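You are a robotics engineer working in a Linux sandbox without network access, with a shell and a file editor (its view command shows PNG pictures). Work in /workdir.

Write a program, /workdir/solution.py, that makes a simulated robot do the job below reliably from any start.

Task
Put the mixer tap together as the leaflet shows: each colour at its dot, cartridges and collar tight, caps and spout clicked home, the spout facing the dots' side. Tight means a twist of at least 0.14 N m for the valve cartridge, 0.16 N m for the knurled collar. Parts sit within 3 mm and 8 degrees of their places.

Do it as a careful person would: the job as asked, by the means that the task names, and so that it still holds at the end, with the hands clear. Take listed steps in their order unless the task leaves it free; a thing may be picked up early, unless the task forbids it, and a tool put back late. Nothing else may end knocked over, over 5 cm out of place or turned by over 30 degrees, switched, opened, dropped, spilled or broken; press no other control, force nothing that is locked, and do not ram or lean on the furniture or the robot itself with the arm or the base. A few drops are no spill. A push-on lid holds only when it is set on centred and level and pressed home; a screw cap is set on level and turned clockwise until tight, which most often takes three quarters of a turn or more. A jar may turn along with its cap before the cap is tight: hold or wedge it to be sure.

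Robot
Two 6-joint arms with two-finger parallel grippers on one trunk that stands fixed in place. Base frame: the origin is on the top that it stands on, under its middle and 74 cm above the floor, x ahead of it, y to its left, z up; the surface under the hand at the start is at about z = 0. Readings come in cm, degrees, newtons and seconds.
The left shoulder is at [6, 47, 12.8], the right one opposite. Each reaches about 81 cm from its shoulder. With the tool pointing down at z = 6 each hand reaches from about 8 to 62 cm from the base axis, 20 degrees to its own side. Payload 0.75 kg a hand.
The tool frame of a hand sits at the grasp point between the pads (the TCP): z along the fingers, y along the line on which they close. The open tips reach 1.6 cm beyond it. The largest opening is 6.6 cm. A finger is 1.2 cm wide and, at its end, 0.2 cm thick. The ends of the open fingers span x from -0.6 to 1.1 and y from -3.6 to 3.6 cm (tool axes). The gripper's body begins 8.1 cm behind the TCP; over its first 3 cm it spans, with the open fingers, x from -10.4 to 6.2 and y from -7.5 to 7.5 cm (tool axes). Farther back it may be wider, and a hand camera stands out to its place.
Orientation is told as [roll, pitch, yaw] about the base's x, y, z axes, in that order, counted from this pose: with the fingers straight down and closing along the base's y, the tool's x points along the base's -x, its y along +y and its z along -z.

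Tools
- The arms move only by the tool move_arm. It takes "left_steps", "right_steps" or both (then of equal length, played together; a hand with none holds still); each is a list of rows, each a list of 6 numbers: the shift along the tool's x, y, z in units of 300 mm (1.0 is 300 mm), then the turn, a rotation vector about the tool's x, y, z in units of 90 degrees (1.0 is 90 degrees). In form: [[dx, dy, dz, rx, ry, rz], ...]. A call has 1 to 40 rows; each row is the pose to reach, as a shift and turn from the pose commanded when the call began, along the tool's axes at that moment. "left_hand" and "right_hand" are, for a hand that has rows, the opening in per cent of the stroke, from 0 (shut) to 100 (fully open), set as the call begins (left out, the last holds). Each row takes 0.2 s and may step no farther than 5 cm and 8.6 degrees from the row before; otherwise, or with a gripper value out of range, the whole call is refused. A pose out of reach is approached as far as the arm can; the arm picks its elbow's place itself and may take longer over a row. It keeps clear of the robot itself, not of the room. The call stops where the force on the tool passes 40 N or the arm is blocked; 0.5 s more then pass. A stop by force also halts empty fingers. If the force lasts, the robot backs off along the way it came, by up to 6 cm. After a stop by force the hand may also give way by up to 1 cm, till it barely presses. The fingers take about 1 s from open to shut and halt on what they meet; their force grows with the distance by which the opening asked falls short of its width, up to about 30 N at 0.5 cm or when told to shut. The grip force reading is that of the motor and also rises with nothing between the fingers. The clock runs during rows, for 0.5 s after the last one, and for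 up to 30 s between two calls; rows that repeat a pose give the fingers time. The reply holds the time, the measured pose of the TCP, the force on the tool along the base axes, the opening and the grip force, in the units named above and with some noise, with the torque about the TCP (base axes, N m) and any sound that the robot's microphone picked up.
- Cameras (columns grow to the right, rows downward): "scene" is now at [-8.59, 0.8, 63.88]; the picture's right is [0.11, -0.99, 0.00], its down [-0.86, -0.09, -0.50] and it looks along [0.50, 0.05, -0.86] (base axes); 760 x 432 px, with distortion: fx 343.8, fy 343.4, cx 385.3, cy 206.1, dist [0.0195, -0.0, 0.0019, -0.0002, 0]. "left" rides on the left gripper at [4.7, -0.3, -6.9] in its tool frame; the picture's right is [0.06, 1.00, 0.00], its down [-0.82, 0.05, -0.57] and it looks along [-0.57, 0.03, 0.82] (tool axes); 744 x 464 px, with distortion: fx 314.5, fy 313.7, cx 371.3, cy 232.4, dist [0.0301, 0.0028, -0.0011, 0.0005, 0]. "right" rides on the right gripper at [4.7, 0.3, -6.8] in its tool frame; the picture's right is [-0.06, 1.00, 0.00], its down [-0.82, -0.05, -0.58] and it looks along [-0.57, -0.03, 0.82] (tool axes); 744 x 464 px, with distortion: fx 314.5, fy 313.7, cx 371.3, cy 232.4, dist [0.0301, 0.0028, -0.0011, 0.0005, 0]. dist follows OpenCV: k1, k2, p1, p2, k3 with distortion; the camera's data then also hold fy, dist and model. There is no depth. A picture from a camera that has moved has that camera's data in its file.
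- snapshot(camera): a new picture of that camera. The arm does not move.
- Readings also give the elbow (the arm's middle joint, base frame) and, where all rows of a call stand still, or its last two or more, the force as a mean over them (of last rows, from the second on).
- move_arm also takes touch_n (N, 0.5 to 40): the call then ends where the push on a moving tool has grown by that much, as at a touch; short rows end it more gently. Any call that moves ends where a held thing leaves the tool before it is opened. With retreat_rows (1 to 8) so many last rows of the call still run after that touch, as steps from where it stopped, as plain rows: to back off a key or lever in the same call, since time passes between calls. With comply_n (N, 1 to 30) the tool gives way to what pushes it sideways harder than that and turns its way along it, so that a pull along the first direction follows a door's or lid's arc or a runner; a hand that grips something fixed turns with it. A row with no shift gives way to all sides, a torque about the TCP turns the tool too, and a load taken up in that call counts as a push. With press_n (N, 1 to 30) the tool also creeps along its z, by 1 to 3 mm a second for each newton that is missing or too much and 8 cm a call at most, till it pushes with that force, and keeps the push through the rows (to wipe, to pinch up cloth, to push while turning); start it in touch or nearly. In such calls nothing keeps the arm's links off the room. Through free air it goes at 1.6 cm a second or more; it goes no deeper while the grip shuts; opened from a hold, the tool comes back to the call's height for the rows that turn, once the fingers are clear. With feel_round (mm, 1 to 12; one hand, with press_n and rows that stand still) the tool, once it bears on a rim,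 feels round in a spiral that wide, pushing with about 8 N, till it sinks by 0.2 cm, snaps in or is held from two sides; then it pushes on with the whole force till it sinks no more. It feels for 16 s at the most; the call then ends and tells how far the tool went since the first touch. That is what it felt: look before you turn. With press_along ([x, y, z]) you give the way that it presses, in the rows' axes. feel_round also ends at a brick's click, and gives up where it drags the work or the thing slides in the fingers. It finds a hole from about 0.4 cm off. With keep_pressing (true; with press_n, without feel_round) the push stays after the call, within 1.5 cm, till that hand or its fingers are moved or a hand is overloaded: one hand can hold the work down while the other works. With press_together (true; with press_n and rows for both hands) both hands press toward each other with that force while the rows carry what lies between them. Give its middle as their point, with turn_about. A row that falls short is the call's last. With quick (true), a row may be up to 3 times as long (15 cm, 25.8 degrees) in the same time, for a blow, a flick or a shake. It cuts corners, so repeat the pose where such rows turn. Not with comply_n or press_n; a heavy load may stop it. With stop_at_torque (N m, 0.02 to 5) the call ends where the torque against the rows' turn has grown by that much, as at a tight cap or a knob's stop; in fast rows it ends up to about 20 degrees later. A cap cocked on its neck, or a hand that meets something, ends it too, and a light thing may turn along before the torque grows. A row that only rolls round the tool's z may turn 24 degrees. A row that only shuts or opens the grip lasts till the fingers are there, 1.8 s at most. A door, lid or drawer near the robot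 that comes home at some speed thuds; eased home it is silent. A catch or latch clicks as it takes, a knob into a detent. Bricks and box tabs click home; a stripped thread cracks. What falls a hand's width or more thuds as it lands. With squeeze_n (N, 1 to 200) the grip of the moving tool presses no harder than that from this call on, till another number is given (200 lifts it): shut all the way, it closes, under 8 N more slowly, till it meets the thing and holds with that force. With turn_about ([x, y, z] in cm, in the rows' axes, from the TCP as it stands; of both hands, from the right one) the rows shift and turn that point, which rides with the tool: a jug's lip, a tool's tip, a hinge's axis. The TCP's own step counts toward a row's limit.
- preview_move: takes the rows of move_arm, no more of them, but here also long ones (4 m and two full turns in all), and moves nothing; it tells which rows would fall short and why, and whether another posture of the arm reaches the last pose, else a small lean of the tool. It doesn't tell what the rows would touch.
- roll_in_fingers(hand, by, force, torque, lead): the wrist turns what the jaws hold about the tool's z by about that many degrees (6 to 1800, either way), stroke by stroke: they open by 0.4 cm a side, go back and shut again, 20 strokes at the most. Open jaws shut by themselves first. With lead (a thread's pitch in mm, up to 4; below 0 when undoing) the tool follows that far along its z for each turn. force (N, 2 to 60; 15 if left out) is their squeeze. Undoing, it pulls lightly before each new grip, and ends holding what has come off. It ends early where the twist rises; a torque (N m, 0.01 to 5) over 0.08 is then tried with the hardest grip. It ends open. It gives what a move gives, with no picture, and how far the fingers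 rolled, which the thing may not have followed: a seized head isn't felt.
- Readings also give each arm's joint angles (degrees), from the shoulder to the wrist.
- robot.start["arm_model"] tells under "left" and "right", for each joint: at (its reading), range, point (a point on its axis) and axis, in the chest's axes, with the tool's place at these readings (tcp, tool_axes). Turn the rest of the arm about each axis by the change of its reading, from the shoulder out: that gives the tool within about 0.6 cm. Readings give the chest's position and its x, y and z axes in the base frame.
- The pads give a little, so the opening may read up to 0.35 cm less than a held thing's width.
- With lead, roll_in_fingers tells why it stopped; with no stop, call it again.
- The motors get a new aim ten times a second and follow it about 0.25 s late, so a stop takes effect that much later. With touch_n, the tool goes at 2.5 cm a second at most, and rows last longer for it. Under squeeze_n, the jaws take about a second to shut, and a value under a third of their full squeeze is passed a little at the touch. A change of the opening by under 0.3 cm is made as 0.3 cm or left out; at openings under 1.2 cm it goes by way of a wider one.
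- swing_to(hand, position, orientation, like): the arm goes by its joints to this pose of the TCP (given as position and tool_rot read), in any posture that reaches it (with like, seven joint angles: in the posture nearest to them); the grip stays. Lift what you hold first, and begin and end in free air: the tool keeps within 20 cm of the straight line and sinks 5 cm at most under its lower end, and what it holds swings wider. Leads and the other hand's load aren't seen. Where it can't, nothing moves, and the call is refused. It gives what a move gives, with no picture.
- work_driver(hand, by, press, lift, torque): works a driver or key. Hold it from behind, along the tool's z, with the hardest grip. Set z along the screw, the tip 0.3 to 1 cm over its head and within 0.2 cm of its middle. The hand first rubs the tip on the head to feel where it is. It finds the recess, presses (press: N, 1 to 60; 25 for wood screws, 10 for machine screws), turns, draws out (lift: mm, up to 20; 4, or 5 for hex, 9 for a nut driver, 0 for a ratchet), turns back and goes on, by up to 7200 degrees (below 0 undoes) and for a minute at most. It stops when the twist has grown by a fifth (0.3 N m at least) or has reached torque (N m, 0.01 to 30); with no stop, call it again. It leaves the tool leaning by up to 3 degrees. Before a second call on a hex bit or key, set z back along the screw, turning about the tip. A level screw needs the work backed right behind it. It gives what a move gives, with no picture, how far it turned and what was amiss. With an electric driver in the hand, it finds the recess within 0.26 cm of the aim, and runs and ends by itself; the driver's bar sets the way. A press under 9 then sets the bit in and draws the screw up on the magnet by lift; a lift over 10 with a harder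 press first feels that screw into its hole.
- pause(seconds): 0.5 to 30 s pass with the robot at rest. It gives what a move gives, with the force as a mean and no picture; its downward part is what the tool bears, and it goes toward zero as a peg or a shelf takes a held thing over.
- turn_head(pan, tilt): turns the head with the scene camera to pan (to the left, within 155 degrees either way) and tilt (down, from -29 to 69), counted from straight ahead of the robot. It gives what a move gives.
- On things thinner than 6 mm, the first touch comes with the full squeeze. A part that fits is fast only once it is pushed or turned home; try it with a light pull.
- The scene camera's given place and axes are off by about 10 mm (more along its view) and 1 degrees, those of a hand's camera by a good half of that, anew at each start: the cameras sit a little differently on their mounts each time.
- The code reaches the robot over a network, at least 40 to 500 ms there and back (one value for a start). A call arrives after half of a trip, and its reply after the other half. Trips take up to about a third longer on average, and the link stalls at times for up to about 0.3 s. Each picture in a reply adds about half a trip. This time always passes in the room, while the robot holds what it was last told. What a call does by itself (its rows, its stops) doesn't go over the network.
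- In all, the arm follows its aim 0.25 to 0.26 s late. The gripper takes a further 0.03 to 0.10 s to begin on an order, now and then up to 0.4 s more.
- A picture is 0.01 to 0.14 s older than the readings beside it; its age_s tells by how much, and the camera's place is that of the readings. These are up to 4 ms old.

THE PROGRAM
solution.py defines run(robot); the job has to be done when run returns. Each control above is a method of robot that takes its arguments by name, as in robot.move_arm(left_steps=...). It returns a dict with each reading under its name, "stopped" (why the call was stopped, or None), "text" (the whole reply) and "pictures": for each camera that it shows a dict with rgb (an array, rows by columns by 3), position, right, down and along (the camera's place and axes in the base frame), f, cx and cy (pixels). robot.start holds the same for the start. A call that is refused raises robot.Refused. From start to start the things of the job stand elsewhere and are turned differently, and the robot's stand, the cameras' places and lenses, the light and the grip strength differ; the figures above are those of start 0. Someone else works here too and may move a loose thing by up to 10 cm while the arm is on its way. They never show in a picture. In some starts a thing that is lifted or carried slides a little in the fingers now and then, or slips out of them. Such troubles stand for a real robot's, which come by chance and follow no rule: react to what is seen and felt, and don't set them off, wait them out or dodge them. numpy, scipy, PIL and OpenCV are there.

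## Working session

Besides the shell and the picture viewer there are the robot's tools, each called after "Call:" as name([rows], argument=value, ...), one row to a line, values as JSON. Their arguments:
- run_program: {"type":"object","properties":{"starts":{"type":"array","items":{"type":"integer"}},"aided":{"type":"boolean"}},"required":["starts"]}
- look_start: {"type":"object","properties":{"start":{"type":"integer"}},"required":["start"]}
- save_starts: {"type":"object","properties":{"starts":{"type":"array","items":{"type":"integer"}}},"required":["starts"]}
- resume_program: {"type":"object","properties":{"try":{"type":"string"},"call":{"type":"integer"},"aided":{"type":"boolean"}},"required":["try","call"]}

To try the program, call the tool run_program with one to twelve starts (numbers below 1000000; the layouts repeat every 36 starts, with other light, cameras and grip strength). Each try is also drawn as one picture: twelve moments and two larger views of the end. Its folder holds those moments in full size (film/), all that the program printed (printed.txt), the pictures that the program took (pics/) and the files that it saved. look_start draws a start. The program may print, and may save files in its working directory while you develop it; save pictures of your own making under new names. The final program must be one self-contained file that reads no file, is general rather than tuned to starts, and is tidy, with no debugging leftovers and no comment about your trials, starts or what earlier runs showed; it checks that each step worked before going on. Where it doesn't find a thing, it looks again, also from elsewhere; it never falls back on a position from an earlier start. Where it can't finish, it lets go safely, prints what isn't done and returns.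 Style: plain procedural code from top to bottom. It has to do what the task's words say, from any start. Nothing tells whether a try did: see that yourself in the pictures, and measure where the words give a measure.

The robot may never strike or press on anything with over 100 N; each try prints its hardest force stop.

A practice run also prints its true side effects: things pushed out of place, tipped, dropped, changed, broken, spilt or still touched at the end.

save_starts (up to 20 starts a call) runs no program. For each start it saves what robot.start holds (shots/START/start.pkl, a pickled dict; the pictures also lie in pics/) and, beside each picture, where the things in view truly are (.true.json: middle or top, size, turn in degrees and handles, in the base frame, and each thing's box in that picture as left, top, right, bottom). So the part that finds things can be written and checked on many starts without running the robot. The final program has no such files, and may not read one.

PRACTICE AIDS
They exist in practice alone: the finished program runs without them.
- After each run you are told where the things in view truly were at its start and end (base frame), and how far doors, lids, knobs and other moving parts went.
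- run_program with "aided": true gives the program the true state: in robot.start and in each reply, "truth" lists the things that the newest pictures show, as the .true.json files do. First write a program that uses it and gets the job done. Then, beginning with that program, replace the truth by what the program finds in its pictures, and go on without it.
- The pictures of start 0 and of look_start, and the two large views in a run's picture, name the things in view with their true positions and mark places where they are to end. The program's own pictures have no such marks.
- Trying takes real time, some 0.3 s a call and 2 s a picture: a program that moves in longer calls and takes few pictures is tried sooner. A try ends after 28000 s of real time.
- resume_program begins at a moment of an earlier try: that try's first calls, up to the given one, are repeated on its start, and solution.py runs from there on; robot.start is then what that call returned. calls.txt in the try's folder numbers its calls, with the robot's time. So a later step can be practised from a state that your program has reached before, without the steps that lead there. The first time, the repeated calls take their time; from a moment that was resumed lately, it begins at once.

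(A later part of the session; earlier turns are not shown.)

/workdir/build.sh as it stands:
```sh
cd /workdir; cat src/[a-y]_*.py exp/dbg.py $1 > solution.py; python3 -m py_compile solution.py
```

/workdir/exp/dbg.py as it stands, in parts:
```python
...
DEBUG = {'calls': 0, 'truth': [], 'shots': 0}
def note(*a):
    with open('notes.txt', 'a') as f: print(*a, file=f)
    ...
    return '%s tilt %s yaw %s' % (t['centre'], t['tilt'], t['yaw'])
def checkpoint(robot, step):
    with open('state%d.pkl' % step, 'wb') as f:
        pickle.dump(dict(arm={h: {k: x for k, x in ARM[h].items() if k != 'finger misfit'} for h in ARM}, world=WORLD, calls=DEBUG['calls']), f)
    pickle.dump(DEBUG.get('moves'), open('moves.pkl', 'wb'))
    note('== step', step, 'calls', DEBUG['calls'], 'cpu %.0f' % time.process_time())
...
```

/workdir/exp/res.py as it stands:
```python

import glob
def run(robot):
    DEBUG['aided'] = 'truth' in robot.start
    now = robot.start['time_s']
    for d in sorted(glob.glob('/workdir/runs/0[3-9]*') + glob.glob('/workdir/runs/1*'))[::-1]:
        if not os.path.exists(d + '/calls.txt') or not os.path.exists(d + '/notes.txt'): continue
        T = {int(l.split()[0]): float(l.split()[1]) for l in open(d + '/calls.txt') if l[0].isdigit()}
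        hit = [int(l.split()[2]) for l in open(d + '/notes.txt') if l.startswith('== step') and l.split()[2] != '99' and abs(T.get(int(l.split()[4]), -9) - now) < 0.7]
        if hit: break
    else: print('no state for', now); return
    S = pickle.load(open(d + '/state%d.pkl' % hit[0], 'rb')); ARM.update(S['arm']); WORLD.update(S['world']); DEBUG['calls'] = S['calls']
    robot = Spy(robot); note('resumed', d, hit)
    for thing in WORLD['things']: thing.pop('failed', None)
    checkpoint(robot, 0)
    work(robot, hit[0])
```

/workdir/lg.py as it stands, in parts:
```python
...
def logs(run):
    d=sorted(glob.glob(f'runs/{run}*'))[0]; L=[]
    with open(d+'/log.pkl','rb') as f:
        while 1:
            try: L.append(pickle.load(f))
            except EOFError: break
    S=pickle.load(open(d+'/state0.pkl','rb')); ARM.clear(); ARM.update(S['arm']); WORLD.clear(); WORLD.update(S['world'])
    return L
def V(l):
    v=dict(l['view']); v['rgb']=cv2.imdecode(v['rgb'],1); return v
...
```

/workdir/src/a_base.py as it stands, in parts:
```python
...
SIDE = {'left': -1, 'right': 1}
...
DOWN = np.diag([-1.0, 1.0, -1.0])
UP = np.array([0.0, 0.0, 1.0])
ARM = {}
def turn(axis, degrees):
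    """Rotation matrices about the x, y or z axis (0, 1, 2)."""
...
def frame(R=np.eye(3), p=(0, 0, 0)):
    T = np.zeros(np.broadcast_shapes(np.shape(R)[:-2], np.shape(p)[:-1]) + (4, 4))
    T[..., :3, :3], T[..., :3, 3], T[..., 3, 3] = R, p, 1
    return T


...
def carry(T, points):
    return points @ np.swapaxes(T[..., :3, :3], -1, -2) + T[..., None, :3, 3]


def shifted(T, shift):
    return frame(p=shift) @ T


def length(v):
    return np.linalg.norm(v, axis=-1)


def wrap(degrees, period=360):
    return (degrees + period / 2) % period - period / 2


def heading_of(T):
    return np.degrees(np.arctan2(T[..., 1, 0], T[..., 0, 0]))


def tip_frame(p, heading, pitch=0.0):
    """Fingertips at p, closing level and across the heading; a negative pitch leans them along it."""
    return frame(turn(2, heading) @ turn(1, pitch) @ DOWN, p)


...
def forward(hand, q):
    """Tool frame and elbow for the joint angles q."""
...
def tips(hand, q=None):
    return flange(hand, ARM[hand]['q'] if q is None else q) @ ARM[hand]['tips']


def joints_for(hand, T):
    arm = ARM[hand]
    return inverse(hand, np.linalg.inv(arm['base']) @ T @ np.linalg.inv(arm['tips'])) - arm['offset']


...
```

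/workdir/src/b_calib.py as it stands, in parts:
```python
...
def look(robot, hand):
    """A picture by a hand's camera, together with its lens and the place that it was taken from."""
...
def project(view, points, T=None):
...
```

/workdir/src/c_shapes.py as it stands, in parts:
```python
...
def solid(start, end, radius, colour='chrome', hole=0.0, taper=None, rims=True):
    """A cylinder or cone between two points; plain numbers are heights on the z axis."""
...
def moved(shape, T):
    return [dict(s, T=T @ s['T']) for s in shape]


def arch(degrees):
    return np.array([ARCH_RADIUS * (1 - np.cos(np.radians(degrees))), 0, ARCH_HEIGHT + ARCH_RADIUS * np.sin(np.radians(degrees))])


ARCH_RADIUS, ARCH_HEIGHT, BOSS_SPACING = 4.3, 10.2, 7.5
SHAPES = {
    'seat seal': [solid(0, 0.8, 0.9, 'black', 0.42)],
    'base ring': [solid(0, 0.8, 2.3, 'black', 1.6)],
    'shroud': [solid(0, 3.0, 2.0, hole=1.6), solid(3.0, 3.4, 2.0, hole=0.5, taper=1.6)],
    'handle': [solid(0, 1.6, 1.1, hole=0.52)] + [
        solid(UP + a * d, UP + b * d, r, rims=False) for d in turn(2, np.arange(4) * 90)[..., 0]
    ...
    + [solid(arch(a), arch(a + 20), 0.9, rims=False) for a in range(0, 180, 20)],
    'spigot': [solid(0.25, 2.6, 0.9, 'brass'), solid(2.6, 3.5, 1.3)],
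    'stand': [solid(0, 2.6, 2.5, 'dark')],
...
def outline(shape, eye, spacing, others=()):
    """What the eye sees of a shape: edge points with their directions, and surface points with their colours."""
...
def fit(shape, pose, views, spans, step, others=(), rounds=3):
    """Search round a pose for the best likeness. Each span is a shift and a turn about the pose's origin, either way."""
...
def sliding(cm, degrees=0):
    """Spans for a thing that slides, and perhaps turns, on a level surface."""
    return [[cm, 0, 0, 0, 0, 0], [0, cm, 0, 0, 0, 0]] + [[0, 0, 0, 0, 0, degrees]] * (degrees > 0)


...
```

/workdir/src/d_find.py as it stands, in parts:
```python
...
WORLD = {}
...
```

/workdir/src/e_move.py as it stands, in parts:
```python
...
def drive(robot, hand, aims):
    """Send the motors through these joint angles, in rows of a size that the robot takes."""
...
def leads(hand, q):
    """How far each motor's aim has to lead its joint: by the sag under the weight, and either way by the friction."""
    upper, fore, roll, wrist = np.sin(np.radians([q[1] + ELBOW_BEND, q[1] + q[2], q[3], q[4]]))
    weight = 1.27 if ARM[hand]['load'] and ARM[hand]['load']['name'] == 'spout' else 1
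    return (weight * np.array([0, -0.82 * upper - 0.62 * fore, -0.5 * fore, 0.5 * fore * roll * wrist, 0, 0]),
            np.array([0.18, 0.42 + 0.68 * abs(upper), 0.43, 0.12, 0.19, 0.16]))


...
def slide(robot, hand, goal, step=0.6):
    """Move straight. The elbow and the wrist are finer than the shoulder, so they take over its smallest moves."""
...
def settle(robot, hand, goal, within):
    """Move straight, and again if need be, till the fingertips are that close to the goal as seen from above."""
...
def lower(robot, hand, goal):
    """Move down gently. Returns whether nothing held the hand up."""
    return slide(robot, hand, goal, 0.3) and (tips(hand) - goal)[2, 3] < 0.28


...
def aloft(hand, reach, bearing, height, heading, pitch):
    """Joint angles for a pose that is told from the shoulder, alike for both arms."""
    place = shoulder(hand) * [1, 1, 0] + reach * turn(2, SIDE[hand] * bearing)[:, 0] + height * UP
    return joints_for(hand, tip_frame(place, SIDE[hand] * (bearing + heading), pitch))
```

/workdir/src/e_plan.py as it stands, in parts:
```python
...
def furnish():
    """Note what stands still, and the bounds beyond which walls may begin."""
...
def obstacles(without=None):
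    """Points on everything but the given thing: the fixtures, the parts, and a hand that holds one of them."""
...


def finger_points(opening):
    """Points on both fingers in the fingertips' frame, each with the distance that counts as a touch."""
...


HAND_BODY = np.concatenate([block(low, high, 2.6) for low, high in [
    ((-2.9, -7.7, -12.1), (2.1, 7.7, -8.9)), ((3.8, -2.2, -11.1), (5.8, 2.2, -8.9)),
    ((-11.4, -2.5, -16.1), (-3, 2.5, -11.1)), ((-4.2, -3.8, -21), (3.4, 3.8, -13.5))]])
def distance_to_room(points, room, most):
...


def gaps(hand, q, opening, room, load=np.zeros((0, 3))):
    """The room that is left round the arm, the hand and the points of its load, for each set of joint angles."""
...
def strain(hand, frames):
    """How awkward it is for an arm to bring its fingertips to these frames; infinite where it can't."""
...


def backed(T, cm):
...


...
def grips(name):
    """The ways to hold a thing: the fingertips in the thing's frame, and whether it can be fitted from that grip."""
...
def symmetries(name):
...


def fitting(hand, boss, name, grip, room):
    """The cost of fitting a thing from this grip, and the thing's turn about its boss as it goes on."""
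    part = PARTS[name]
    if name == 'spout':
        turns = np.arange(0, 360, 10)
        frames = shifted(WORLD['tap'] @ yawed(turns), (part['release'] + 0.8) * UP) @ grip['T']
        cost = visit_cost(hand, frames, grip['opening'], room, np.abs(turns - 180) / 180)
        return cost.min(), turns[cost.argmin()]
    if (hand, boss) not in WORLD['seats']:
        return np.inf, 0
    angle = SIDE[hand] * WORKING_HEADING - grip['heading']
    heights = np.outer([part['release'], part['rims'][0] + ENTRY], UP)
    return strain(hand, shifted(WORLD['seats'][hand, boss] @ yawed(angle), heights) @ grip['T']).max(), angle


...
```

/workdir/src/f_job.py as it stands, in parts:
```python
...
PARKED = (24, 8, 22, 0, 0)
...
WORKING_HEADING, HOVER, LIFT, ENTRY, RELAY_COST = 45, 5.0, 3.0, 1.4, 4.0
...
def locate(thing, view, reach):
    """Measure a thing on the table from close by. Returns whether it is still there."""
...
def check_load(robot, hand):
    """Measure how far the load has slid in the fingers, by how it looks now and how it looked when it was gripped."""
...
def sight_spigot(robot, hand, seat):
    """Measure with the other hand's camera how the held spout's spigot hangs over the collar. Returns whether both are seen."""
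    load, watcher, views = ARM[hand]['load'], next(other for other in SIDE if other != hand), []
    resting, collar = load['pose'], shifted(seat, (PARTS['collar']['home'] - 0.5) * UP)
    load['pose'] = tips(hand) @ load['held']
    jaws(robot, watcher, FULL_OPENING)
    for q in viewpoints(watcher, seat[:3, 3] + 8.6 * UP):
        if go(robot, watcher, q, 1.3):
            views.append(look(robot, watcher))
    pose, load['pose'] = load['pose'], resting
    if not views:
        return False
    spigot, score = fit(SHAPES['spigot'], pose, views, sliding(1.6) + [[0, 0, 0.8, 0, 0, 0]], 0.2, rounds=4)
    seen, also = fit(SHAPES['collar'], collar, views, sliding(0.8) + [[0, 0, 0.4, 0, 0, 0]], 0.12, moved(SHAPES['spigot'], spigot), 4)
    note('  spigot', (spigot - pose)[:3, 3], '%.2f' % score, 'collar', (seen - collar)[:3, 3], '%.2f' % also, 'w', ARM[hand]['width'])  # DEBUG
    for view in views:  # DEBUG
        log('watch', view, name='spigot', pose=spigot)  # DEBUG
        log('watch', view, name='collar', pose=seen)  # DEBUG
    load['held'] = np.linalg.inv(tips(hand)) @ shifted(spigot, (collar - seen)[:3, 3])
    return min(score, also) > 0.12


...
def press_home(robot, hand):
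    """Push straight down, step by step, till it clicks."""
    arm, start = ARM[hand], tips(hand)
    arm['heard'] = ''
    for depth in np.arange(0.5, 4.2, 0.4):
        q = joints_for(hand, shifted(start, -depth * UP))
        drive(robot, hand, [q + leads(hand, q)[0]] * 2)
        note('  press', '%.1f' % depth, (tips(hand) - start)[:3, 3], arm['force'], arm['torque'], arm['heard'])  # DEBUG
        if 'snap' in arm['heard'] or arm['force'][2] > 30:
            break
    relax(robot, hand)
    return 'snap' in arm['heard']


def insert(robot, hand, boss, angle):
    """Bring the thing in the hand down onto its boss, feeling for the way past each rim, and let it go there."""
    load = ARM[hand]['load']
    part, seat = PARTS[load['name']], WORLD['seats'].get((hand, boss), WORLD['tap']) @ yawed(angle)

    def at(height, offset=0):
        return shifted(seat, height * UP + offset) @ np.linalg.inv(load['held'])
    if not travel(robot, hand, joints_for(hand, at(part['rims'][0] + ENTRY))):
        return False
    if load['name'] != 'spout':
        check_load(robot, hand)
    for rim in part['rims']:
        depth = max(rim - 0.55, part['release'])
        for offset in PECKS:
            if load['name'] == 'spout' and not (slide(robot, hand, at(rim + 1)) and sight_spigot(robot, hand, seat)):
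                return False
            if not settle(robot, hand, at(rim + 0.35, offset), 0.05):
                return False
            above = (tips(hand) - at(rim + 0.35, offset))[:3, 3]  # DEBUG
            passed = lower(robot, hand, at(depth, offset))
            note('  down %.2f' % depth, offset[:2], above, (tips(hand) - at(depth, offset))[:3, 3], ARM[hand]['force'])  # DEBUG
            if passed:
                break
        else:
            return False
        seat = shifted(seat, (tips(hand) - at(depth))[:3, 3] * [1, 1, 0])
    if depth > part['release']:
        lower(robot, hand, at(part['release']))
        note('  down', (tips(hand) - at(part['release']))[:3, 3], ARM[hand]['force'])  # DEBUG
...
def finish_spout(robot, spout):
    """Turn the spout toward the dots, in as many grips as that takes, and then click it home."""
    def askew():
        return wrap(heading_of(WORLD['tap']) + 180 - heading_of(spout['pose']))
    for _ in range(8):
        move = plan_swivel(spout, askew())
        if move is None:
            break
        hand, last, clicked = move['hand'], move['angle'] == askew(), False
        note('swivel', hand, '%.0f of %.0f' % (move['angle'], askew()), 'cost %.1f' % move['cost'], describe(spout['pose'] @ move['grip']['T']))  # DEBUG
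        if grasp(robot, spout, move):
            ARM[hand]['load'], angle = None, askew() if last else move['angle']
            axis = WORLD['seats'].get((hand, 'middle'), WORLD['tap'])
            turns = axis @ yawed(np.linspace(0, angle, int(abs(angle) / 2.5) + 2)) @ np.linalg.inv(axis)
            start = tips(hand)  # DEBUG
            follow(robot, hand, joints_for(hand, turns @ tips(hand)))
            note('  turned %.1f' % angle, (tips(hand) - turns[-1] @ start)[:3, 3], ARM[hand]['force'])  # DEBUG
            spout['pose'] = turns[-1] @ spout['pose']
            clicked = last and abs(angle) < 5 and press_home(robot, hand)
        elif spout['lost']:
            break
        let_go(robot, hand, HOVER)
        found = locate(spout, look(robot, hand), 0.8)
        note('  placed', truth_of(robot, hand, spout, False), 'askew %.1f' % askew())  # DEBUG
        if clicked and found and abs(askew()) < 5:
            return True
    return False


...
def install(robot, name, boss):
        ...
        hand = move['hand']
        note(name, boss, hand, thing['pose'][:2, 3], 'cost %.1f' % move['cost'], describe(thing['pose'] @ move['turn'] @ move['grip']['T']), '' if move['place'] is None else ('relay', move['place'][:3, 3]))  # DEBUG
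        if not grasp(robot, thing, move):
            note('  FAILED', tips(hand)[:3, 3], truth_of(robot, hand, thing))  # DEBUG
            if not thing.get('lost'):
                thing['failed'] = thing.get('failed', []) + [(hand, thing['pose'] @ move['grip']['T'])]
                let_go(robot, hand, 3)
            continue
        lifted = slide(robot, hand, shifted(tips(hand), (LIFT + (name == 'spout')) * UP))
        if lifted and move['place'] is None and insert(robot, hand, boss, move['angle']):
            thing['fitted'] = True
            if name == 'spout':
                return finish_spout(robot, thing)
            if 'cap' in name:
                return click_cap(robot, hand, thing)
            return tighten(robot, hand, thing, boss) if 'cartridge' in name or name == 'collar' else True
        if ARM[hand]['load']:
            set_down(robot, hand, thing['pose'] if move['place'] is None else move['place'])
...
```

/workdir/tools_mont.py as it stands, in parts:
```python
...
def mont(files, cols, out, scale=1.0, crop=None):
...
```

View /workdir/tmp/m.png

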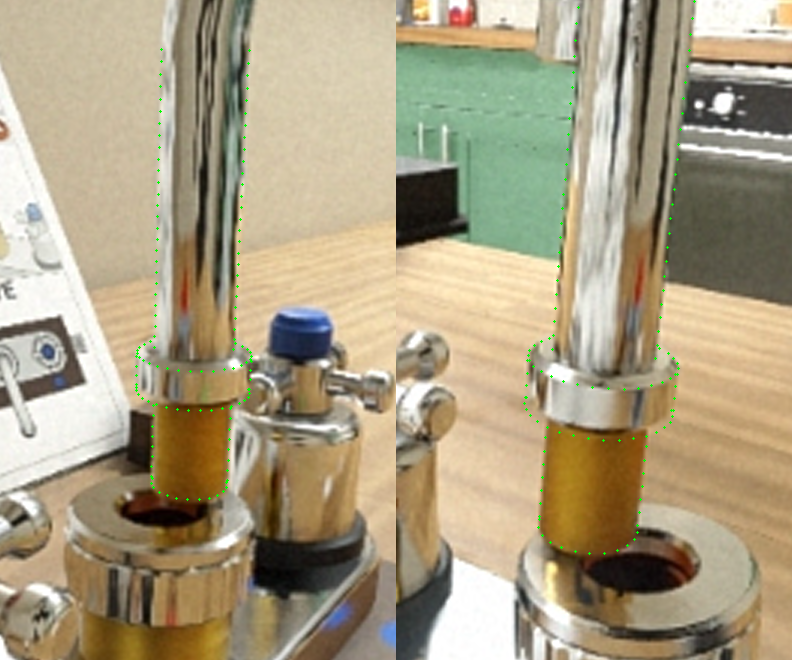

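```bash
cd /workdir; cat > t17.py <<'E'
from lg import *
L=[l for l in logs(sys.argv[1]) if l['tag'] in sys.argv[2].split(',') and l['name']=='spout'][:int(sys.argv[3])]; ims=[]
for l in L:
    v=V(l); im=v['rgb'][:,:,::-1].copy(); e=outline(moved(SHAPES['spout'],l['pose']),v['T'][:3,3],.2)[0]; [cv2.circle(im,(int(p[0]),int(p[1])),1,(0,255,0),-1) for p in project(v,e[:,0]).clip(-1e3,1e3)]
    ims.append(im[::-1,::-1][:,170:574].copy()); print(l['tag'],l['calls'],l['tips'][:3,3],l['pose'][:3,3],'%.1f'%heading_of(l['pose']),[(t['centre'],t['tilt'],t['yaw'],t['foot_top_z']) for t in l['truth'] if t['name']=='tap spout'][:1])
mont(ims,4,'tmp/m.png',1)
E
python3 t17.py 039_start0 locate,held 4
```

```text
locate 972 [ 44.87 -24.44  18.07] [ 44.98 -18.69   0.  ] -90.2 []
locate 974 [ 44.78 -23.15  15.31] [ 44.98 -18.66   0.  ] -91.0 []
held 979 [ 44.65 -22.35  13.21] [ 44.69 -18.71   0.  ] -91.0 []
held 995 [ 43.92 -22.62  17.2 ] [ 44.02 -18.98   3.99] -91.2 []
```

View /workdir/tmp/m.png

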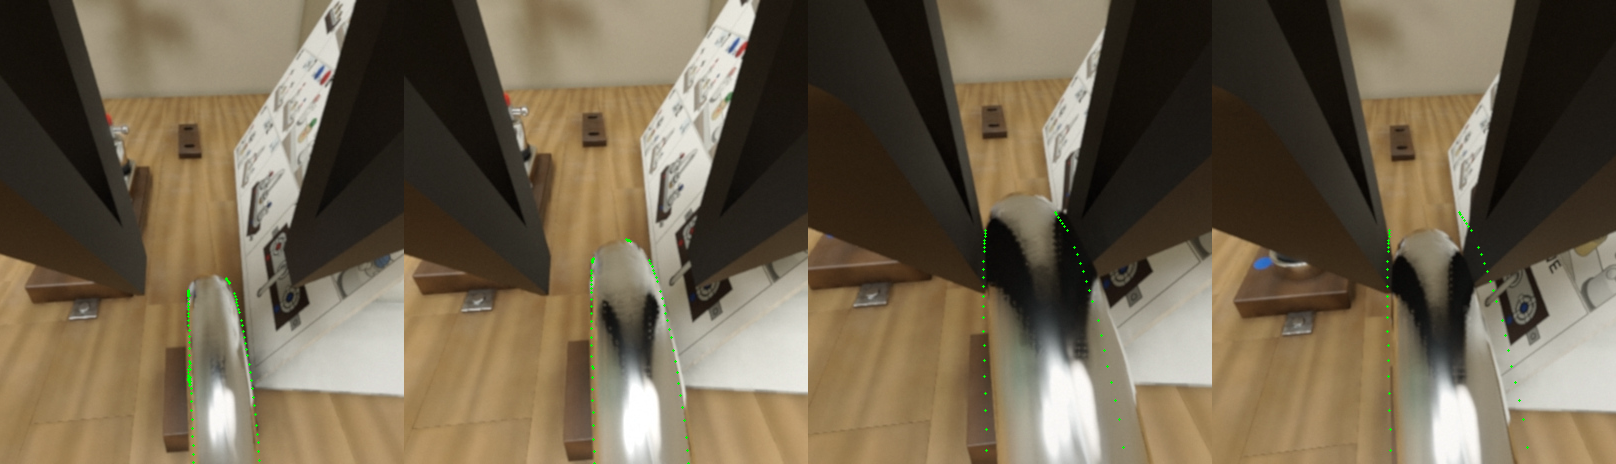

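```bash
cd /workdir; python3 - <<'E'
p='src/c_shapes.py'; s=open(p).read()
s=s.replace("""    'spigot': [solid(0.25, 2.6, 0.9, 'brass'), solid(2.6, 3.5, 1.3)],""","""    'spigot': [solid(0.2, 2.6, 0.85, 'brass'), solid(2.6, 3.5, 1.3), solid(3.5, ARCH_HEIGHT, 0.9, rims=False)],""")
open(p,'w').write(s)
p='src/f_job.py'; s=open(p).read()
s=s.replace("""    spigot, score = fit(SHAPES['spigot'], pose, views, sliding(1.6) + [[0, 0, 0.8, 0, 0, 0]], 0.2, rounds=4)
""","""    hanging = moved(SHAPES['spigot'], frame(p=-arch(75)))
    top = fit(hanging, pose @ frame(p=arch(75)), views, np.diag([0, 0, 1.6, 10, 10, 0])[2:5], 0.2, rounds=1)[0]
    spigot, score = fit(SHAPES['spigot'], top @ frame(p=-arch(75)), views, np.diag([0.3, 0.3, 0.3, 2.4, 2.4, 0])[:5], 0.15, rounds=4)
""")
s=s.replace("""note('  spigot', (spigot - pose)[:3, 3], '%.2f' % score,""","""note('  spigot', (spigot - pose)[:3, 3], 'tilt', np.degrees(spigot[:2, 2]), '%.2f' % score,""")
s=s.replace("""        lifted = slide(robot, hand, shifted(tips(hand), (LIFT + (name == 'spout')) * UP))
""","""        spy(robot, hand, 'gripped')  # DEBUG
        lifted = slide(robot, hand, shifted(tips(hand), (LIFT + (name == 'spout')) * UP))
        spy(robot, hand, 'lifted')  # DEBUG
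""")
s=s.replace("""    if load['name'] != 'spout':
        check_load(robot, hand)
""","""    spy(robot, hand, 'over')  # DEBUG
    if load['name'] != 'spout':
        check_load(robot, hand)
""")
s=s.replace("""            passed = lower(robot, hand, at(depth, offset))
""","""            spy(robot, hand, 'above')  # DEBUG
            passed = lower(robot, hand, at(depth, offset))
""")
s=s.replace("""        found = locate(spout, look(robot, hand), 0.8)
""","""        found = locate(spout, look(robot, hand), 0.8)
        spy(robot, hand, 'released', spout)  # DEBUG
""")
open(p,'w').write(s)
p='exp/dbg.py'; s=open(p).read()
s=s.replace("def checkpoint(","""def spy(robot, hand, tag, thing=None):
    load = thing or ARM[hand]['load']
    if not DEBUG['aided'] or not load or load['name'] != 'spout': return
    robot.snapshot(camera='scene'); P = load['pose'] if thing else tips(hand) @ load['held']
    note('   spy', tag, 'mid', carry(P, np.array([[4.1, 0, 7.85]]))[0], 'foot %.2f yaw %.0f' % (P[2, 3], heading_of(P) + 90), 'true', [(t['centre'], t['yaw'], t['tilt'], t['foot_top_z']) for t in DEBUG['truth'] if t['name'] == 'tap spout'][:1], ARM[hand]['force'], ARM[hand]['width'])
def checkpoint(""")
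open(p,'w').write(s)
E
sh build.sh exp/res.py
```

```text
(no output)
```

Call:
resume_program(try="038_start0", call=968, aided=true)

```text
start 0: the program ran to its end; ended at 1981 s after 1 calls; force stops 0; side effects: none; picture: runs/040_start0/film.png
truly, at the start (base frame, cm): seat seal middle [18.2, 21.3, 0.4], turned 157.0 degrees; base ring middle [32.9, 22.3, 0.4], turned 90.0 degrees; valve shroud middle [44.1, -3.7, 1.7], turned -103.0 degrees; cross handle middle [23.8, 29.4, 0.8], turned 92.0 degrees; seat seal middle [26.8, -14.3, 0.4], turned -156.0 degrees; base ring middle [16.7, -35.6, 0.4], turned -61.0 degrees; valve shroud middle [13.2, -2.5, 1.7], turned 75.0 degrees; cross handle middle [11.0, -12.7, 0.8], turned 168.0 degrees; flow strainer middle [13.9, 18.3, 0.4], turned -99.0 degrees; spout bush middle [48.9, -38.7, 0.7], turned -160.0 degrees; spout seal middle [29.9, 47.1, 0.4], turned -31.0 degrees; valve cartridge middle [44.5, 16.8, 1.4], turned 87.0 degrees; index cap middle [34.5, -28.8, 0.6], turned -41.0 degrees; valve cartridge middle [52.7, 33.7, 1.4], turned -101.0 degrees; index cap middle [24.6, 4.2, 0.6], turned -70.0 degrees; knurled collar middle [31.9, 33.9, 0.9], turned -108.0 degrees
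truly, at the end (base frame, cm): base ring middle [34.4, 10.5, 4.8], turned 90.0 degrees; valve shroud middle [34.5, -4.5, 6.9], turned -102.0 degrees; cross handle middle [34.4, 10.5, 9.4], turned 91.0 degrees; base ring middle [34.4, -4.5, 4.8], turned -61.0 degrees; valve shroud middle [34.4, 10.6, 6.9], turned 30.0 degrees; cross handle middle [34.5, -4.5, 9.4], turned 180.0 degrees; flow strainer middle [34.5, 3.1, 4.8], turned -11.0 degrees; spout bush middle [34.6, 3.0, 5.9], turned -87.0 degrees; spout seal middle [34.5, 2.9, 7.0], turned -78.0 degrees; index cap middle [34.5, 10.5, 10.9], turned 92.0 degrees; index cap middle [34.5, -4.5, 10.9], turned 174.0 degrees; knurled collar middle [34.5, 3.0, 7.1], turned 179.0 degrees; tap spout middle [45.0, -23.4, 7.7], turned 0.0 degrees
Not done, from this step on: seat seal at the red boss
```

```bash
cd /workdir; grep -v route runs/040_start0/notes.txt | cut -c1-220 | head -70
```

```text
resumed /workdir/runs/039_start0 [0]
== step 0 calls 968 cpu 0
== step 99 calls 968 cpu 0
```

```bash
cd /workdir; sed -i "s/l.split()\[2\] != '99' and/l.split()[2] != '99' and not (l.split()[2] == '0' and open(d + '\/notes.txt').read(7) == 'resumed') and/" exp/res.py; sh build.sh exp/res.py
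```

```text
(no output)
```

Call:
resume_program(try="038_start0", call=968, aided=true)

```text
start 0: the program ran to its end; ended at 2376 s after 243 calls; force stops 0; side effects: none; picture: runs/041_start0/film.png
truly, at the start (base frame, cm): seat seal middle [18.2, 21.3, 0.4], turned 157.0 degrees; base ring middle [32.9, 22.3, 0.4], turned 90.0 degrees; valve shroud middle [44.1, -3.7, 1.7], turned -103.0 degrees; cross handle middle [23.8, 29.4, 0.8], turned 92.0 degrees; seat seal middle [26.8, -14.3, 0.4], turned -156.0 degrees; base ring middle [16.7, -35.6, 0.4], turned -61.0 degrees; valve shroud middle [13.2, -2.5, 1.7], turned 75.0 degrees; cross handle middle [11.0, -12.7, 0.8], turned 168.0 degrees; flow strainer middle [13.9, 18.3, 0.4], turned -99.0 degrees; spout bush middle [48.9, -38.7, 0.7], turned -160.0 degrees; spout seal middle [29.9, 47.1, 0.4], turned -31.0 degrees; valve cartridge middle [44.5, 16.8, 1.4], turned 87.0 degrees; index cap middle [34.5, -28.8, 0.6], turned -41.0 degrees; valve cartridge middle [52.7, 33.7, 1.4], turned -101.0 degrees; index cap middle [24.6, 4.2, 0.6], turned -70.0 degrees; knurled collar middle [31.9, 33.9, 0.9], turned -108.0 degrees
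truly, at the end (base frame, cm): base ring middle [34.4, 10.5, 4.8], turned 90.0 degrees; valve shroud middle [34.5, -4.5, 6.9], turned -102.0 degrees; cross handle middle [34.4, 10.5, 9.4], turned 91.0 degrees; base ring middle [34.4, -4.5, 4.8], turned -61.0 degrees; valve shroud middle [34.4, 10.6, 6.9], turned 30.0 degrees; cross handle middle [34.5, -4.5, 9.4], turned 180.0 degrees; index cap middle [34.5, 10.5, 10.9], turned 92.0 degrees; index cap middle [34.5, -4.5, 10.9], turned 174.0 degrees; knurled collar middle [34.5, 3.0, 7.1], turned 179.0 degrees; tap spout middle [30.0, 2.4, 13.0], turned -83.0 degrees
Not done, from this step on: spout at the middle boss
```

```bash
cd /workdir; grep -v route runs/041_start0/notes.txt | cut -c1-220 | head -70
```

```text
resumed /workdir/runs/038_start0 [16]
== step 0 calls 968 cpu 1
spout middle right [ 45.02 -19.17] cost 0.7 head 89 pitch -18 
  locate [-0.11  0.07  0.  ] 0.65
  locate [0.   0.08 0.  ] 0.53
  at [ 0.04 -0.02 -0.03]
  shut 1.73
   spy gripped mid [ 44.74 -23.56   7.65] foot 0.03 yaw -0 true [([45.0, -23.4, 7.7], 1.0, 3, [-0.4, 15.9])] [1.3 1.5 0.2] 1.73
   spy lifted mid [ 44.84 -23.42  11.72] foot 4.11 yaw -0 true [([45.1, -23.4, 11.8], 0.0, 4, [3.7, 19.9])] [ 4.4  2.9 -1. ] 1.73
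   spy over mid [31.37  0.05 16.93] foot 9.09 yaw -50 true [([31.4, -0.1, 17.0], -50.0, 3, [9.1, 24.9])] [5.4 9.6 3.4] 1.73
  spigot [ 0.33 -0.74  0.47] tilt [-1.15  2.39] 0.53 collar [-0.03  0.01  0.03] 0.45 w 1.73
   spy above mid [31.37  0.05 16.11] foot 8.27 yaw -50 true [([31.3, 0.4, 15.7], -49.0, 1, [7.8, 23.6])] [ 0.6  2.2 -1.7] 1.73
  down 7.25 [0. 0.] [0.01 0.   0.12] [ 0.01 -0.01 -0.15] [ 2.8  5.6 -0.4]
  down [ 0.   -0.04  0.23] [-1.8 -2.3 -3.4]
  placed [31.0, 0.1, 13.0] tilt 5 yaw -51.0
swivel right -40 of -40 cost 1.9 head -140 pitch 25
  locate [-0.46 -0.3   0.  ] 0.46
  locate [-0.02 -0.02  0.  ] 0.45
  at [-0.02  0.05  0.09]
  shut 1.73
  turned -40.3 [ 0.05  0.01 -0.  ] [1.4 3.3 0.9]
  locate [-0.09 -0.05  0.  ] 0.39
   spy released mid [29.74  2.64 13.25] foot 5.40 yaw -90 true [([29.9, 3.0, 13.0], -89.0, 5, [4.7, 21.3])] [2.4 7.9 3.3] 2.62
  placed [29.9, 3.0, 13.0] tilt 5 yaw -89.0 askew -0.5
swivel left -0 of -0 cost 0.2 head 0 pitch -10
  locate [0.1  0.19 0.  ] 0.50
  locate [-0.16 -0.06  0.  ] 0.58
  at [-0.02  0.07  0.04]
  shut 1.75
  turned -0.2 [ 0.02 -0.    0.02] [ 1.  -3.3  0. ]
  press 0.5 [ 0.03 -0.04 -0.14] [ 3.1 -6.5  7. ] [0.26 0.12 0.06] 
  press 0.9 [-0.   -0.09 -0.16] [ 2.4 -6.5 10.2] [0.28 0.07 0.05] 
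  press 1.3 [-0.07 -0.15 -0.18] [ 1.6 -5.4 12. ] [0.24 0.09 0.06] 
  press 1.7 [-0.12 -0.19 -0.19] [ 1.1 -5.  14.9] [0.27 0.12 0.09] 
  press 2.1 [-0.14 -0.25 -0.21] [-0.5 -4.5 16.4] [0.23 0.17 0.08] 
  press 2.5 [-0.13 -0.27 -0.25] [ 0.8 -3.4 17.9] [0.15 0.15 0.11] 
  press 2.9 [-0.15 -0.32 -0.32] [ 0.4 -3.7 20.5] [0.14 0.16 0.06] 
  press 3.3 [-0.15 -0.41 -0.37] [ 0.3 -3.4 23. ] [0.16 0.19 0.11] 
  press 3.7 [-0.1  -0.49 -0.56] [ 0.  -3.6 25.7] [0.13 0.16 0.04] 
  press 4.1 [-0.18 -0.45 -1.39] [-0.4 -2.2 18.5] [0.19 0.08 0.17] 
  locate [-0.02 -0.07  0.  ] 0.52
   spy released mid [29.66  2.55 13.25] foot 5.40 yaw -88 true [([30.0, 2.8, 13.0], -87.0, 5, [4.8, 21.3])] [ 1.5 -2.5  0.7] 2.3
  placed [30.0, 2.8, 13.0] tilt 5 yaw -87.0 askew -2.4
swivel left -2 of -2 cost 0.2 head 2 pitch -10
  locate [-0.45 -0.02  0.  ] 0.57
  locate [ 0.22 -0.05  0.  ] 0.54
  at [0.09 0.02 0.21]
  shut 1.73
  turned -1.9 [ 0.02  0.01 -0.02] [ 1.5 -1.7 -0.2]
  press 0.5 [ 0.   -0.01 -0.07] [ 2.2 -6.8  8.6] [0.27 0.09 0.08] 
  press 0.9 [-0.04 -0.06 -0.1 ] [ 2.2 -5.7 10.1] [0.3  0.11 0.07] 
  press 1.3 [-0.07 -0.14 -0.14] [ 0.3 -5.5 10.9] [0.3  0.05 0.09] 
  press 1.7 [-0.12 -0.15 -0.16] [ 0.7 -4.4 13.9] [0.23 0.1  0.06] 
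  press 2.1 [-0.13 -0.26 -0.19] [ 0.3 -2.2 15.3] [0.23 0.13 0.06] 
  press 2.5 [-0.16 -0.31 -0.2 ] [-0.1 -3.6 18.4] [0.15 0.14 0.04] 
  press 2.9 [-0.15 -0.38 -0.24] [-0.6 -2.6 20.3] [0.18 0.16 0.06] 
  press 3.3 [-0.2  -0.39 -0.69] [-0.6 -2.9 20. ] [0.13 0.12 0.14] 
  press 3.7 [-0.2  -0.4  -1.01] [-0.5 -1.9 19.6] [0.19 0.05 0.11] 
  press 4.1 [-0.18 -0.52 -1.1 ] [-0.3 -2.6 24.1] [0.17 0.09 0.11] 
  locate [0.22 0.05 0.  ] 0.51
   spy released mid [29.66  2.46 13.25] foot 5.40 yaw -86 true [([30.0, 2.7, 13.0], -86.0, 5, [4.7, 21.3])] [ 2.2 -4.   2.6] 2.3
  placed [30.0, 2.7, 13.0] tilt 5 yaw -86.0 askew -4.0
swivel left -4 of -4 cost 0.2 head 4 pitch -10
  locate [-0.51 -0.02  0.  ] 0.53
  locate [ 0.03 -0.08  0.  ] 0.46
  at [ 0.06 -0.01  0.22]
  shut 1.75
  turned -2.8 [0.02 0.01 0.  ] [-1.9  3.8 -0.2]
  press 0.5 [ 0.02 -0.13 -0.09] [ 2.4 -7.1  8.3] [0.31 0.08 0.07] 
  press 0.9 [-0.02 -0.19 -0.13] [ 2.4 -5.4 10. ] [0.24 0.08 0.07] 
```

```bash
cd /workdir; grep -h -B1 -A0 "press.*snap" runs/038_*/notes.txt | grep press | cut -c1-120; python3 - <<'E'
p='src/f_job.py'; s=open(p).read()
s=s.replace("""    arm, start = ARM[hand], tips(hand)
    arm['heard'] = ''
    for depth in np.arange(0.5, 4.2, 0.4):
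        q = joints_for(hand, shifted(start, -depth * UP))
        drive(robot, hand, [q + leads(hand, q)[0]] * 2)
""","""    arm, start, drift = ARM[hand], tips(hand), np.zeros(3)
    arm['heard'] = ''
    for depth in np.arange(0.5, 4.2, 0.4):
        q = joints_for(hand, shifted(start, -depth * UP - drift))
        drive(robot, hand, [q + leads(hand, q)[0]] * 2)
        drift += (tips(hand) - start)[:3, 3] * [0.7, 0.7, 0]
""")
s=s.replace("""            clicked = last and abs(angle) < 5 and press_home(robot, hand)
""","""            if last and abs(angle) < 5:
                settle(robot, hand, spout['pose'] @ np.linalg.inv(DROOP) @ np.linalg.inv(spout['pose']) @ tips(hand), 0.1)
                spy(robot, hand, 'straight', spout)  # DEBUG
                clicked = press_home(robot, hand)
                spout['pose'] = spout['pose'] @ np.linalg.inv(DROOP) if clicked else spout['pose']
""")
s=s.replace("""        if clicked and found and abs(askew()) < 5:
            return True
""","""        if clicked:
            return found and abs(askew()) < 7
""")
s=s.replace("""    def askew():
        return wrap(heading_of(WORLD['tap']) + 180 - heading_of(spout['pose']))
""","""    def askew():
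        return wrap(heading_of(WORLD['tap']) + 180 - heading_of(spout['pose']))
    spout['pose'] = spout['pose'] @ DROOP
""")
s=s.replace("""SLIPS = """,'''DROOP = frame(p=2.6 * UP) @ frame(turn(1, 5), 0.1 * UP) @ frame(p=-2.6 * UP)  # how the loose spout leans in the collar
SLIPS = ''',1)
s=s.replace("""frame(turn(1, 5), 0.1 * UP) @ frame(p=-2.6 * UP)""","""frame(turn(1, 5)) @ frame(p=-2.6 * UP)""")
open(p,'w').write(s)
E
sh build.sh exp/res.py
```

```text
  press 2.1 [ 0.02 -0.03 -0.11] [-3.   5.5 20.2] [0.38 0.34 0.  ] heard: snap
  press 2.1 [ 0.08  0.08 -0.13] [-1.7 -2.5 15.8] [-0.26  0.2  -0.01] heard: snap
  press 2.5 [ 0.13 -0.17 -0.18] [-2.9  4.6 23.5] [0.33 0.39 0.02] heard: snap
  press 2.1 [ 0.04  0.04 -0.1 ] [-1.7 -1.1 13.7] [-0.21  0.2   0.  ] heard: snap
  press 1.7 [-0.05 -0.05 -0.11] [-1.9  1.6 14.5] [0.28 0.18 0.02] heard: snap
  press 2.5 [ 0.06  0.08 -0.1 ] [-1.6 -1.6 20.2] [-0.25  0.25  0.  ] heard: snap
  press 2.1 [ 0.12 -0.21 -0.12] [-2.6  2.2 16.4] [0.22 0.23 0.02] heard: snap
  press 2.5 [ 0.12  0.26 -0.23] [-2.  -2.8 18.7] [-0.37  0.23  0.01] heard: snap
```

Call:
resume_program(try="038_start0", call=968, aided=true)

```text
start 0: the program ran to its end; ended at 2131 s after 78 calls; force stops 0; side effects: none; picture: runs/042_start0/film.png
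truly, at the start (base frame, cm): seat seal middle [18.2, 21.3, 0.4], turned 157.0 degrees; base ring middle [32.9, 22.3, 0.4], turned 90.0 degrees; valve shroud middle [44.1, -3.7, 1.7], turned -103.0 degrees; cross handle middle [23.8, 29.4, 0.8], turned 92.0 degrees; seat seal middle [26.8, -14.3, 0.4], turned -156.0 degrees; base ring middle [16.7, -35.6, 0.4], turned -61.0 degrees; valve shroud middle [13.2, -2.5, 1.7], turned 75.0 degrees; cross handle middle [11.0, -12.7, 0.8], turned 168.0 degrees; flow strainer middle [13.9, 18.3, 0.4], turned -99.0 degrees; spout bush middle [48.9, -38.7, 0.7], turned -160.0 degrees; spout seal middle [29.9, 47.1, 0.4], turned -31.0 degrees; valve cartridge middle [44.5, 16.8, 1.4], turned 87.0 degrees; index cap middle [34.5, -28.8, 0.6], turned -41.0 degrees; valve cartridge middle [52.7, 33.7, 1.4], turned -101.0 degrees; index cap middle [24.6, 4.2, 0.6], turned -70.0 degrees; knurled collar middle [31.9, 33.9, 0.9], turned -108.0 degrees
truly, at the end (base frame, cm): base ring middle [34.4, 10.5, 4.8], turned 90.0 degrees; valve shroud middle [34.5, -4.5, 6.9], turned -102.0 degrees; cross handle middle [34.4, 10.5, 9.4], turned 91.0 degrees; base ring middle [34.4, -4.5, 4.8], turned -61.0 degrees; valve shroud middle [34.4, 10.6, 6.9], turned 30.0 degrees; cross handle middle [34.5, -4.5, 9.4], turned 180.0 degrees; index cap middle [34.5, 10.5, 10.9], turned 92.0 degrees; index cap middle [34.5, -4.5, 10.9], turned 174.0 degrees; knurled collar middle [34.5, 3.0, 7.1], turned 179.0 degrees; tap spout middle [30.4, 3.0, 13.2], turned -90.0 degrees
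```

```bash
cd /workdir; grep -v route runs/042_start0/notes.txt | cut -c1-200 | head -60
```

```text
resumed /workdir/runs/038_start0 [16]
== step 0 calls 968 cpu 0
spout middle right [ 45.02 -19.17] cost 0.7 head 89 pitch -18 
  locate [-0.09  0.43  0.  ] 0.65
  locate [-0.02 -0.17  0.  ] 0.51
  at [0.11 0.05 0.13]
  shut 1.68
   spy gripped mid [ 44.65 -23.45   7.66] foot 0.04 yaw -0 true [([45.0, -23.4, 7.8], 1.0, 3, [-0.4, 15.9])] [-0.5  0.6  0.6] 1.68
   spy lifted mid [ 44.58 -23.54  11.72] foot 4.08 yaw -0 true [([45.0, -23.4, 10.6], 1.0, 4, [2.6, 18.6])] [-1.4 -0.6 -3.8] 1.75
   spy over mid [31.4  -0.   17.01] foot 9.17 yaw -50 true [([31.4, -0.3, 15.9], -49.0, 4, [7.9, 23.9])] [ 1.3  3.2 -2.4] 1.75
  spigot [ 0.16 -1.07 -1.13] tilt [-0.69  3.32] 0.49 collar [-0.01 -0.01  0.04] 0.45 w 1.75
   spy above mid [31.39  0.03 16.05] foot 8.20 yaw -50 true [([31.3, 0.3, 16.0], -49.0, 1, [8.2, 23.9])] [4.4 7.9 2.2] 1.75
  down 7.25 [0. 0.] [ 0.02 -0.01  0.05] [-0.04 -0.06 -0.02] [-2.  -2.9 -4.7]
  down [-0.   -0.   -0.12] [2.3 4.6 0.3]
  placed [31.0, 0.1, 13.0] tilt 5 yaw -51.0
swivel right -40 of -40 cost 0.5 head 40 pitch -20
  locate [0.38 0.15 0.  ] 0.67
  locate [-0.2  -0.05  0.  ] 0.57
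  at [0.07 0.   0.08]
  shut 1.68
  turned -39.1 [-0.   -0.15  0.13] [ -3.7 -10.4   0.1]
  locate [-0.17 -0.07  0.  ] 0.53
   spy released mid [29.93  2.6  12.87] foot 5.41 yaw 269 true [([29.9, 2.9, 13.0], -89.0, 5, [4.7, 21.3])] [-1.7 -2.6 -1. ] 2.55
  placed [29.9, 2.9, 13.0] tilt 5 yaw -89.0 askew 0.8
swivel left 1 of 1 cost 0.2 head -1 pitch -10
  locate [0.2  0.21 0.  ] 0.59
  locate [0.12 0.   0.  ] 0.65
  at [ 0.   -0.02 -0.06]
  shut 1.73
  turned -0.8 [ 0.02 -0.02  0.04] [ 1.1 -2.6  0.6]
   spy straight mid [30.25  2.74 12.87] foot 5.41 yaw -90 true [([30.4, 3.0, 13.3], -90.0, 1, [5.5, 21.2])] [-0.5  0.5  0.3] 1.73
  press 0.5 [-0.01  0.01 -0.04] [ 3.1 -7.6  9.5] [0.33 0.09 0.07] 
  press 0.9 [-0.04 -0.09 -0.06] [ 3.  -6.5 11.1] [0.32 0.05 0.07] 
  press 1.3 [-0.11 -0.08 -0.09] [ 1.8 -5.6 12.1] [0.33 0.04 0.02] 
  press 1.7 [-0.26 -0.2  -0.15] [ 1.4 -5.  14.7] [0.26 0.05 0.05] 
  press 2.1 [-0.33 -0.24 -0.23] [-0.7 -6.1 15.9] [0.2  0.02 0.06] 
   ['heard: snap'] call 1039
  press 2.5 [ 0.13  0.08 -0.22] [-1.1 -2.6 18.7] [0.2  0.17 0.05] heard: snap
  locate [-0.22  0.02  0.  ] 0.54
   spy released mid [30.47  2.78 13.25] foot 5.40 yaw 270 true [([30.4, 3.0, 13.2], -90.0, 0, [5.4, 21.1])] [-1.3  1.1 -2.4] 2.62
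  placed [30.4, 3.0, 13.2] tilt 0 yaw -90.0 askew 0.3
== step 17 calls 1045 cpu 7
```

```bash
cd /workdir
python3 - <<'E'
p='src/f_job.py'; s=open(p).read()
s=s.replace("""        lifted = slide(robot, hand, shifted(tips(hand), (LIFT + (name == 'spout')) * UP))
""","""        if name == 'spout':  # it is heavy: till it has been measured, reckon that it hangs lower
            thing['held'] = thing['held'] @ frame(p=-UP)
        lifted = slide(robot, hand, shifted(tips(hand), (LIFT + 1.7 * (name == 'spout')) * UP))
""")
open(p,'w').write(s)
p='src/e_plan.py'; s=open(p).read()
s=s.replace("(part['release'] + 0.8) * UP","(part['release'] + 1.6) * UP")
open(p,'w').write(s)
E
python3 t14.py | cut -c1-75
cat > t13.py <<'E'
from dev import *
def state(f):
    S=pickle.load(open(f,'rb')); ARM.clear(); ARM.update(S['arm']); WORLD.clear(); WORLD.update(S['world'])
def world(s):
    W=pickle.load(open(f'tmp/w{s}.pkl','rb')); WORLD.clear(); WORLD.update(W['world']); ARM.clear(); ARM.update(W['arm']); WORLD['things']=W['things']; furnish(); WORLD['seats']={}
    for h in SIDE:
        ARM[h].update(q=aloft(h,*PARKED),load=None)
        for b,y in WORLD['bosses'].items():
            seat=WORLD['tap']@frame(p=[0,y,0])
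            if np.isfinite(strain(h,tip_frame(seat[:3,3]+11.5*UP,SIDE[h]*45))): WORLD['seats'][h,b]=seat
def limiter(h,T,opening,room):
    f=finger_points(opening); out=[]
    for nm,P,m in (('fing',carry(T,f[:,:3]),f[:,3]),('body',carry(T,HAND_BODY),1.1),('arm',np.linspace(forward(h,joints_for(h,T))[1],T[:3,3]-21.6*T[:3,2],5),4.5)):
        d,i=room.query(P); k=(d-m).argmin(); out.append(((d-m)[k],nm,room.data[i[k]].round(1)))
        if nm=='body': out.append((P[:,2].min()-.6,'table',0))
        out.append((distance_to_room(P,cKDTree([[999,0,0]]),3).min()-np.max(m),'bounds '+nm,0))
    return min(out,key=lambda o:o[0])
def why(th):
    room=obstacles(th); n=th['name']; print(n,th['pose'][:3,3],'axis',th['pose'][:3,2],'bounds',np.round(WORLD['bounds']),'leaflet',WORLD['leaflet'][0][:3,3],'%.0f %.0f'%(heading_of(WORLD['leaflet'][0]),WORLD['leaflet'][1]),[(t['name'],t['pose'][:2,3].round()) for t in WORLD['things'] if t is not th and length(t['pose'][:2,3]-th['pose'][:2,3])<11])
    for h in SIDE:
        B=[]
        for g in grips(n):
            F=th['pose']@symmetries(n)@g['T']; st=np.array([F,backed(F,2),backed(F,HOVER),shifted(F,LIFT*UP)]); s=strain(h,st); ok=np.isfinite(s).all(0)
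            if ok.any():
                gp=gaps(h,joints_for(h,st[:,ok]),g['opening'],room); k=gp.min(0).argmax(); B.append((gp.min(0)[k],np.degrees(np.arctan2(F[ok][k][2,0],-F[ok][k][2,2])),heading_of(F[ok][k]@frame(DOWN)),gp[:,k],g['width'],st[:,ok][gp[:,k].argmin(),k],g['opening']))
        for b in sorted(B,key=lambda b:-b[0])[:3]: print('  ',h,'pitch %.0f head %.0f'%b[1:3],b[3],b[4],limiter(h,b[5],b[6],room)[1:])
def near(n,x,y): return min([t for t in WORLD['things'] if n in t['name']],key=lambda t:length(t['pose'][:2,3]-[x,y]))
if __name__=='__main__':
    state('runs/037_start1/state9.pkl'); why(near('handle',49,-29))
    state('runs/037_start2/state2.pkl'); why(near('red cartridge',0,0))
    for s,n,x,y in ((7,'handle',3,-32),(9,'bush',52,-22),(4,'cap',0,36)): world(s); why(near(n,x,y))
E
python3 t13.py
```

```text
[29. -2.] 1.9s right 90/-5 c0.3 angle 190 r-0.1 r-0.1 view -60/-40 d23 s0.9
[34.  3.] 1.8s right 90/-15 c0.6 angle 220 r-0.1 r-0.1 view -60/-40 d18 s0.
[30. 18.] 2.2s left -90/-35 c1.9 angle 210 r-0.1 r-0.0 view 60/-40 d20 s1.8
[34. 13.] 2.7s right 90/-35 c1.8 angle 240 r-0.1 r0.8 view -140/-40 d15 s1.
[25. 18.] 1.7s left -90/-25 c1.3 angle 200 r-0.1 r-0.1 view 130/-56 d17 s2.
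[37. 17.] 2.8s right 90/-50 c3.2 angle 240 r-0.1 r1.5 view -120/-48 d15 s1.
[25. -2.] 4.2s right 90/0 c0.4 angle 220 r-0.1 r-0.1 view -150/-40 d20 s1.2
[37. -2.] 2.0s right 90/-10 c0.4 angle 210 r-0.1 r-0.1 view -50/-40 d20 s0.
handle [ 49.4 -29.    0. ] axis [0. 0. 1.] bounds [63. 57. 62.] leaflet [45.22 -2.13  0.  ] -86 22 []
   right pitch -55 head 86 [0.04 1.13 2.   0.15] 5.5 ('body', array([ 40.5, -33. ,   8.6]))
   right pitch -20 head 86 [-0.18 -0.15  0.17 -0.06] 5.5 ('body', array([ 40.5, -31.9,  12.2]))
   right pitch 20 head -94 [-0.18 -0.21  0.14 -0.11] 5.5 ('body', array([ 40.5, -32.5,  10.8]))
red cartridge [49.62 31.59  1.35] axis [-0.3  -0.95  0.  ] bounds [71. 58. 62.] leaflet [52.93  3.08  0.  ] -90 23 [('blue cartridge', array([52., 40.]))]
   left pitch -0 head 72 [0.08 1.61 2.   2.  ] 2.7 ('fing', array([46.8, 31.1,  1.3]))
   left pitch 0 head -108 [0.07 1.61 2.   2.  ] 2.7 ('fing', array([46.8, 31.1,  1.3]))
   left pitch -5 head 72 [0.07 1.56 2.   2.  ] 2.7 ('fing', array([46.7, 30.1,  0.9]))
handle [  3.44 -32.1    0.  ] axis [0. 0. 1.] bounds [66. 57. 62.] leaflet [47.88 -1.11 -0.  ] -90 22 []
   right pitch 45 head -6 [-0.72 -0.72 -0.66 -0.73] 5.5 ('body', array([  8.5, -37.5,  13. ]))
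   right pitch -50 head 174 [-0.75 -0.65 -0.58 -0.73] 5.5 ('body', array([  9.4, -37.8,   7.2]))
   right pitch 30 head -6 [-0.81 -0.79 -0.63 -0.67] 5.5 ('body', array([  5.2, -37.2,   9.5]))
bush [ 52.48 -22.14   0.  ] axis [0. 0. 1.] bounds [70. 57. 62.] leaflet [51.54  2.54  0.  ] -86 23 [('spout', array([ 45., -20.]))]
   right pitch -55 head 120 [0.08 1.29 1.16 0.79] 2.5 ('fing', array([ 54.2, -20.6,   2. ]))
   right pitch -50 head 120 [0.02 1.18 1.73 0.79] 2.5 ('fing', array([ 54.2, -20.6,   2. ]))
   right pitch -45 head 120 [-0.02  1.07  2.    0.53] 2.5 ('fing', array([ 54.2, -20.6,   2. ]))
blue cap [-0.3  35.98  0.  ] axis [0. 0. 1.] bounds [66. 69. 62.] leaflet [47.88 16.66  0.  ] -92 23 []
   left pitch -35 head 180 [-0.68 -0.77 -0.77 -0.66] 1.8 ('body', array([11. , 38.6, 13. ]))
   left pitch 45 head -15 [-0.81 -0.73 -0.78 -0.6 ] 1.8 ('body', array([ 3.5, 37.5,  9.5]))
   left pitch -40 head 150 [-0.71 -0.78 -0.84 -0.68] 1.8 ('body', array([ 8. , 37.4, 13. ]))
```

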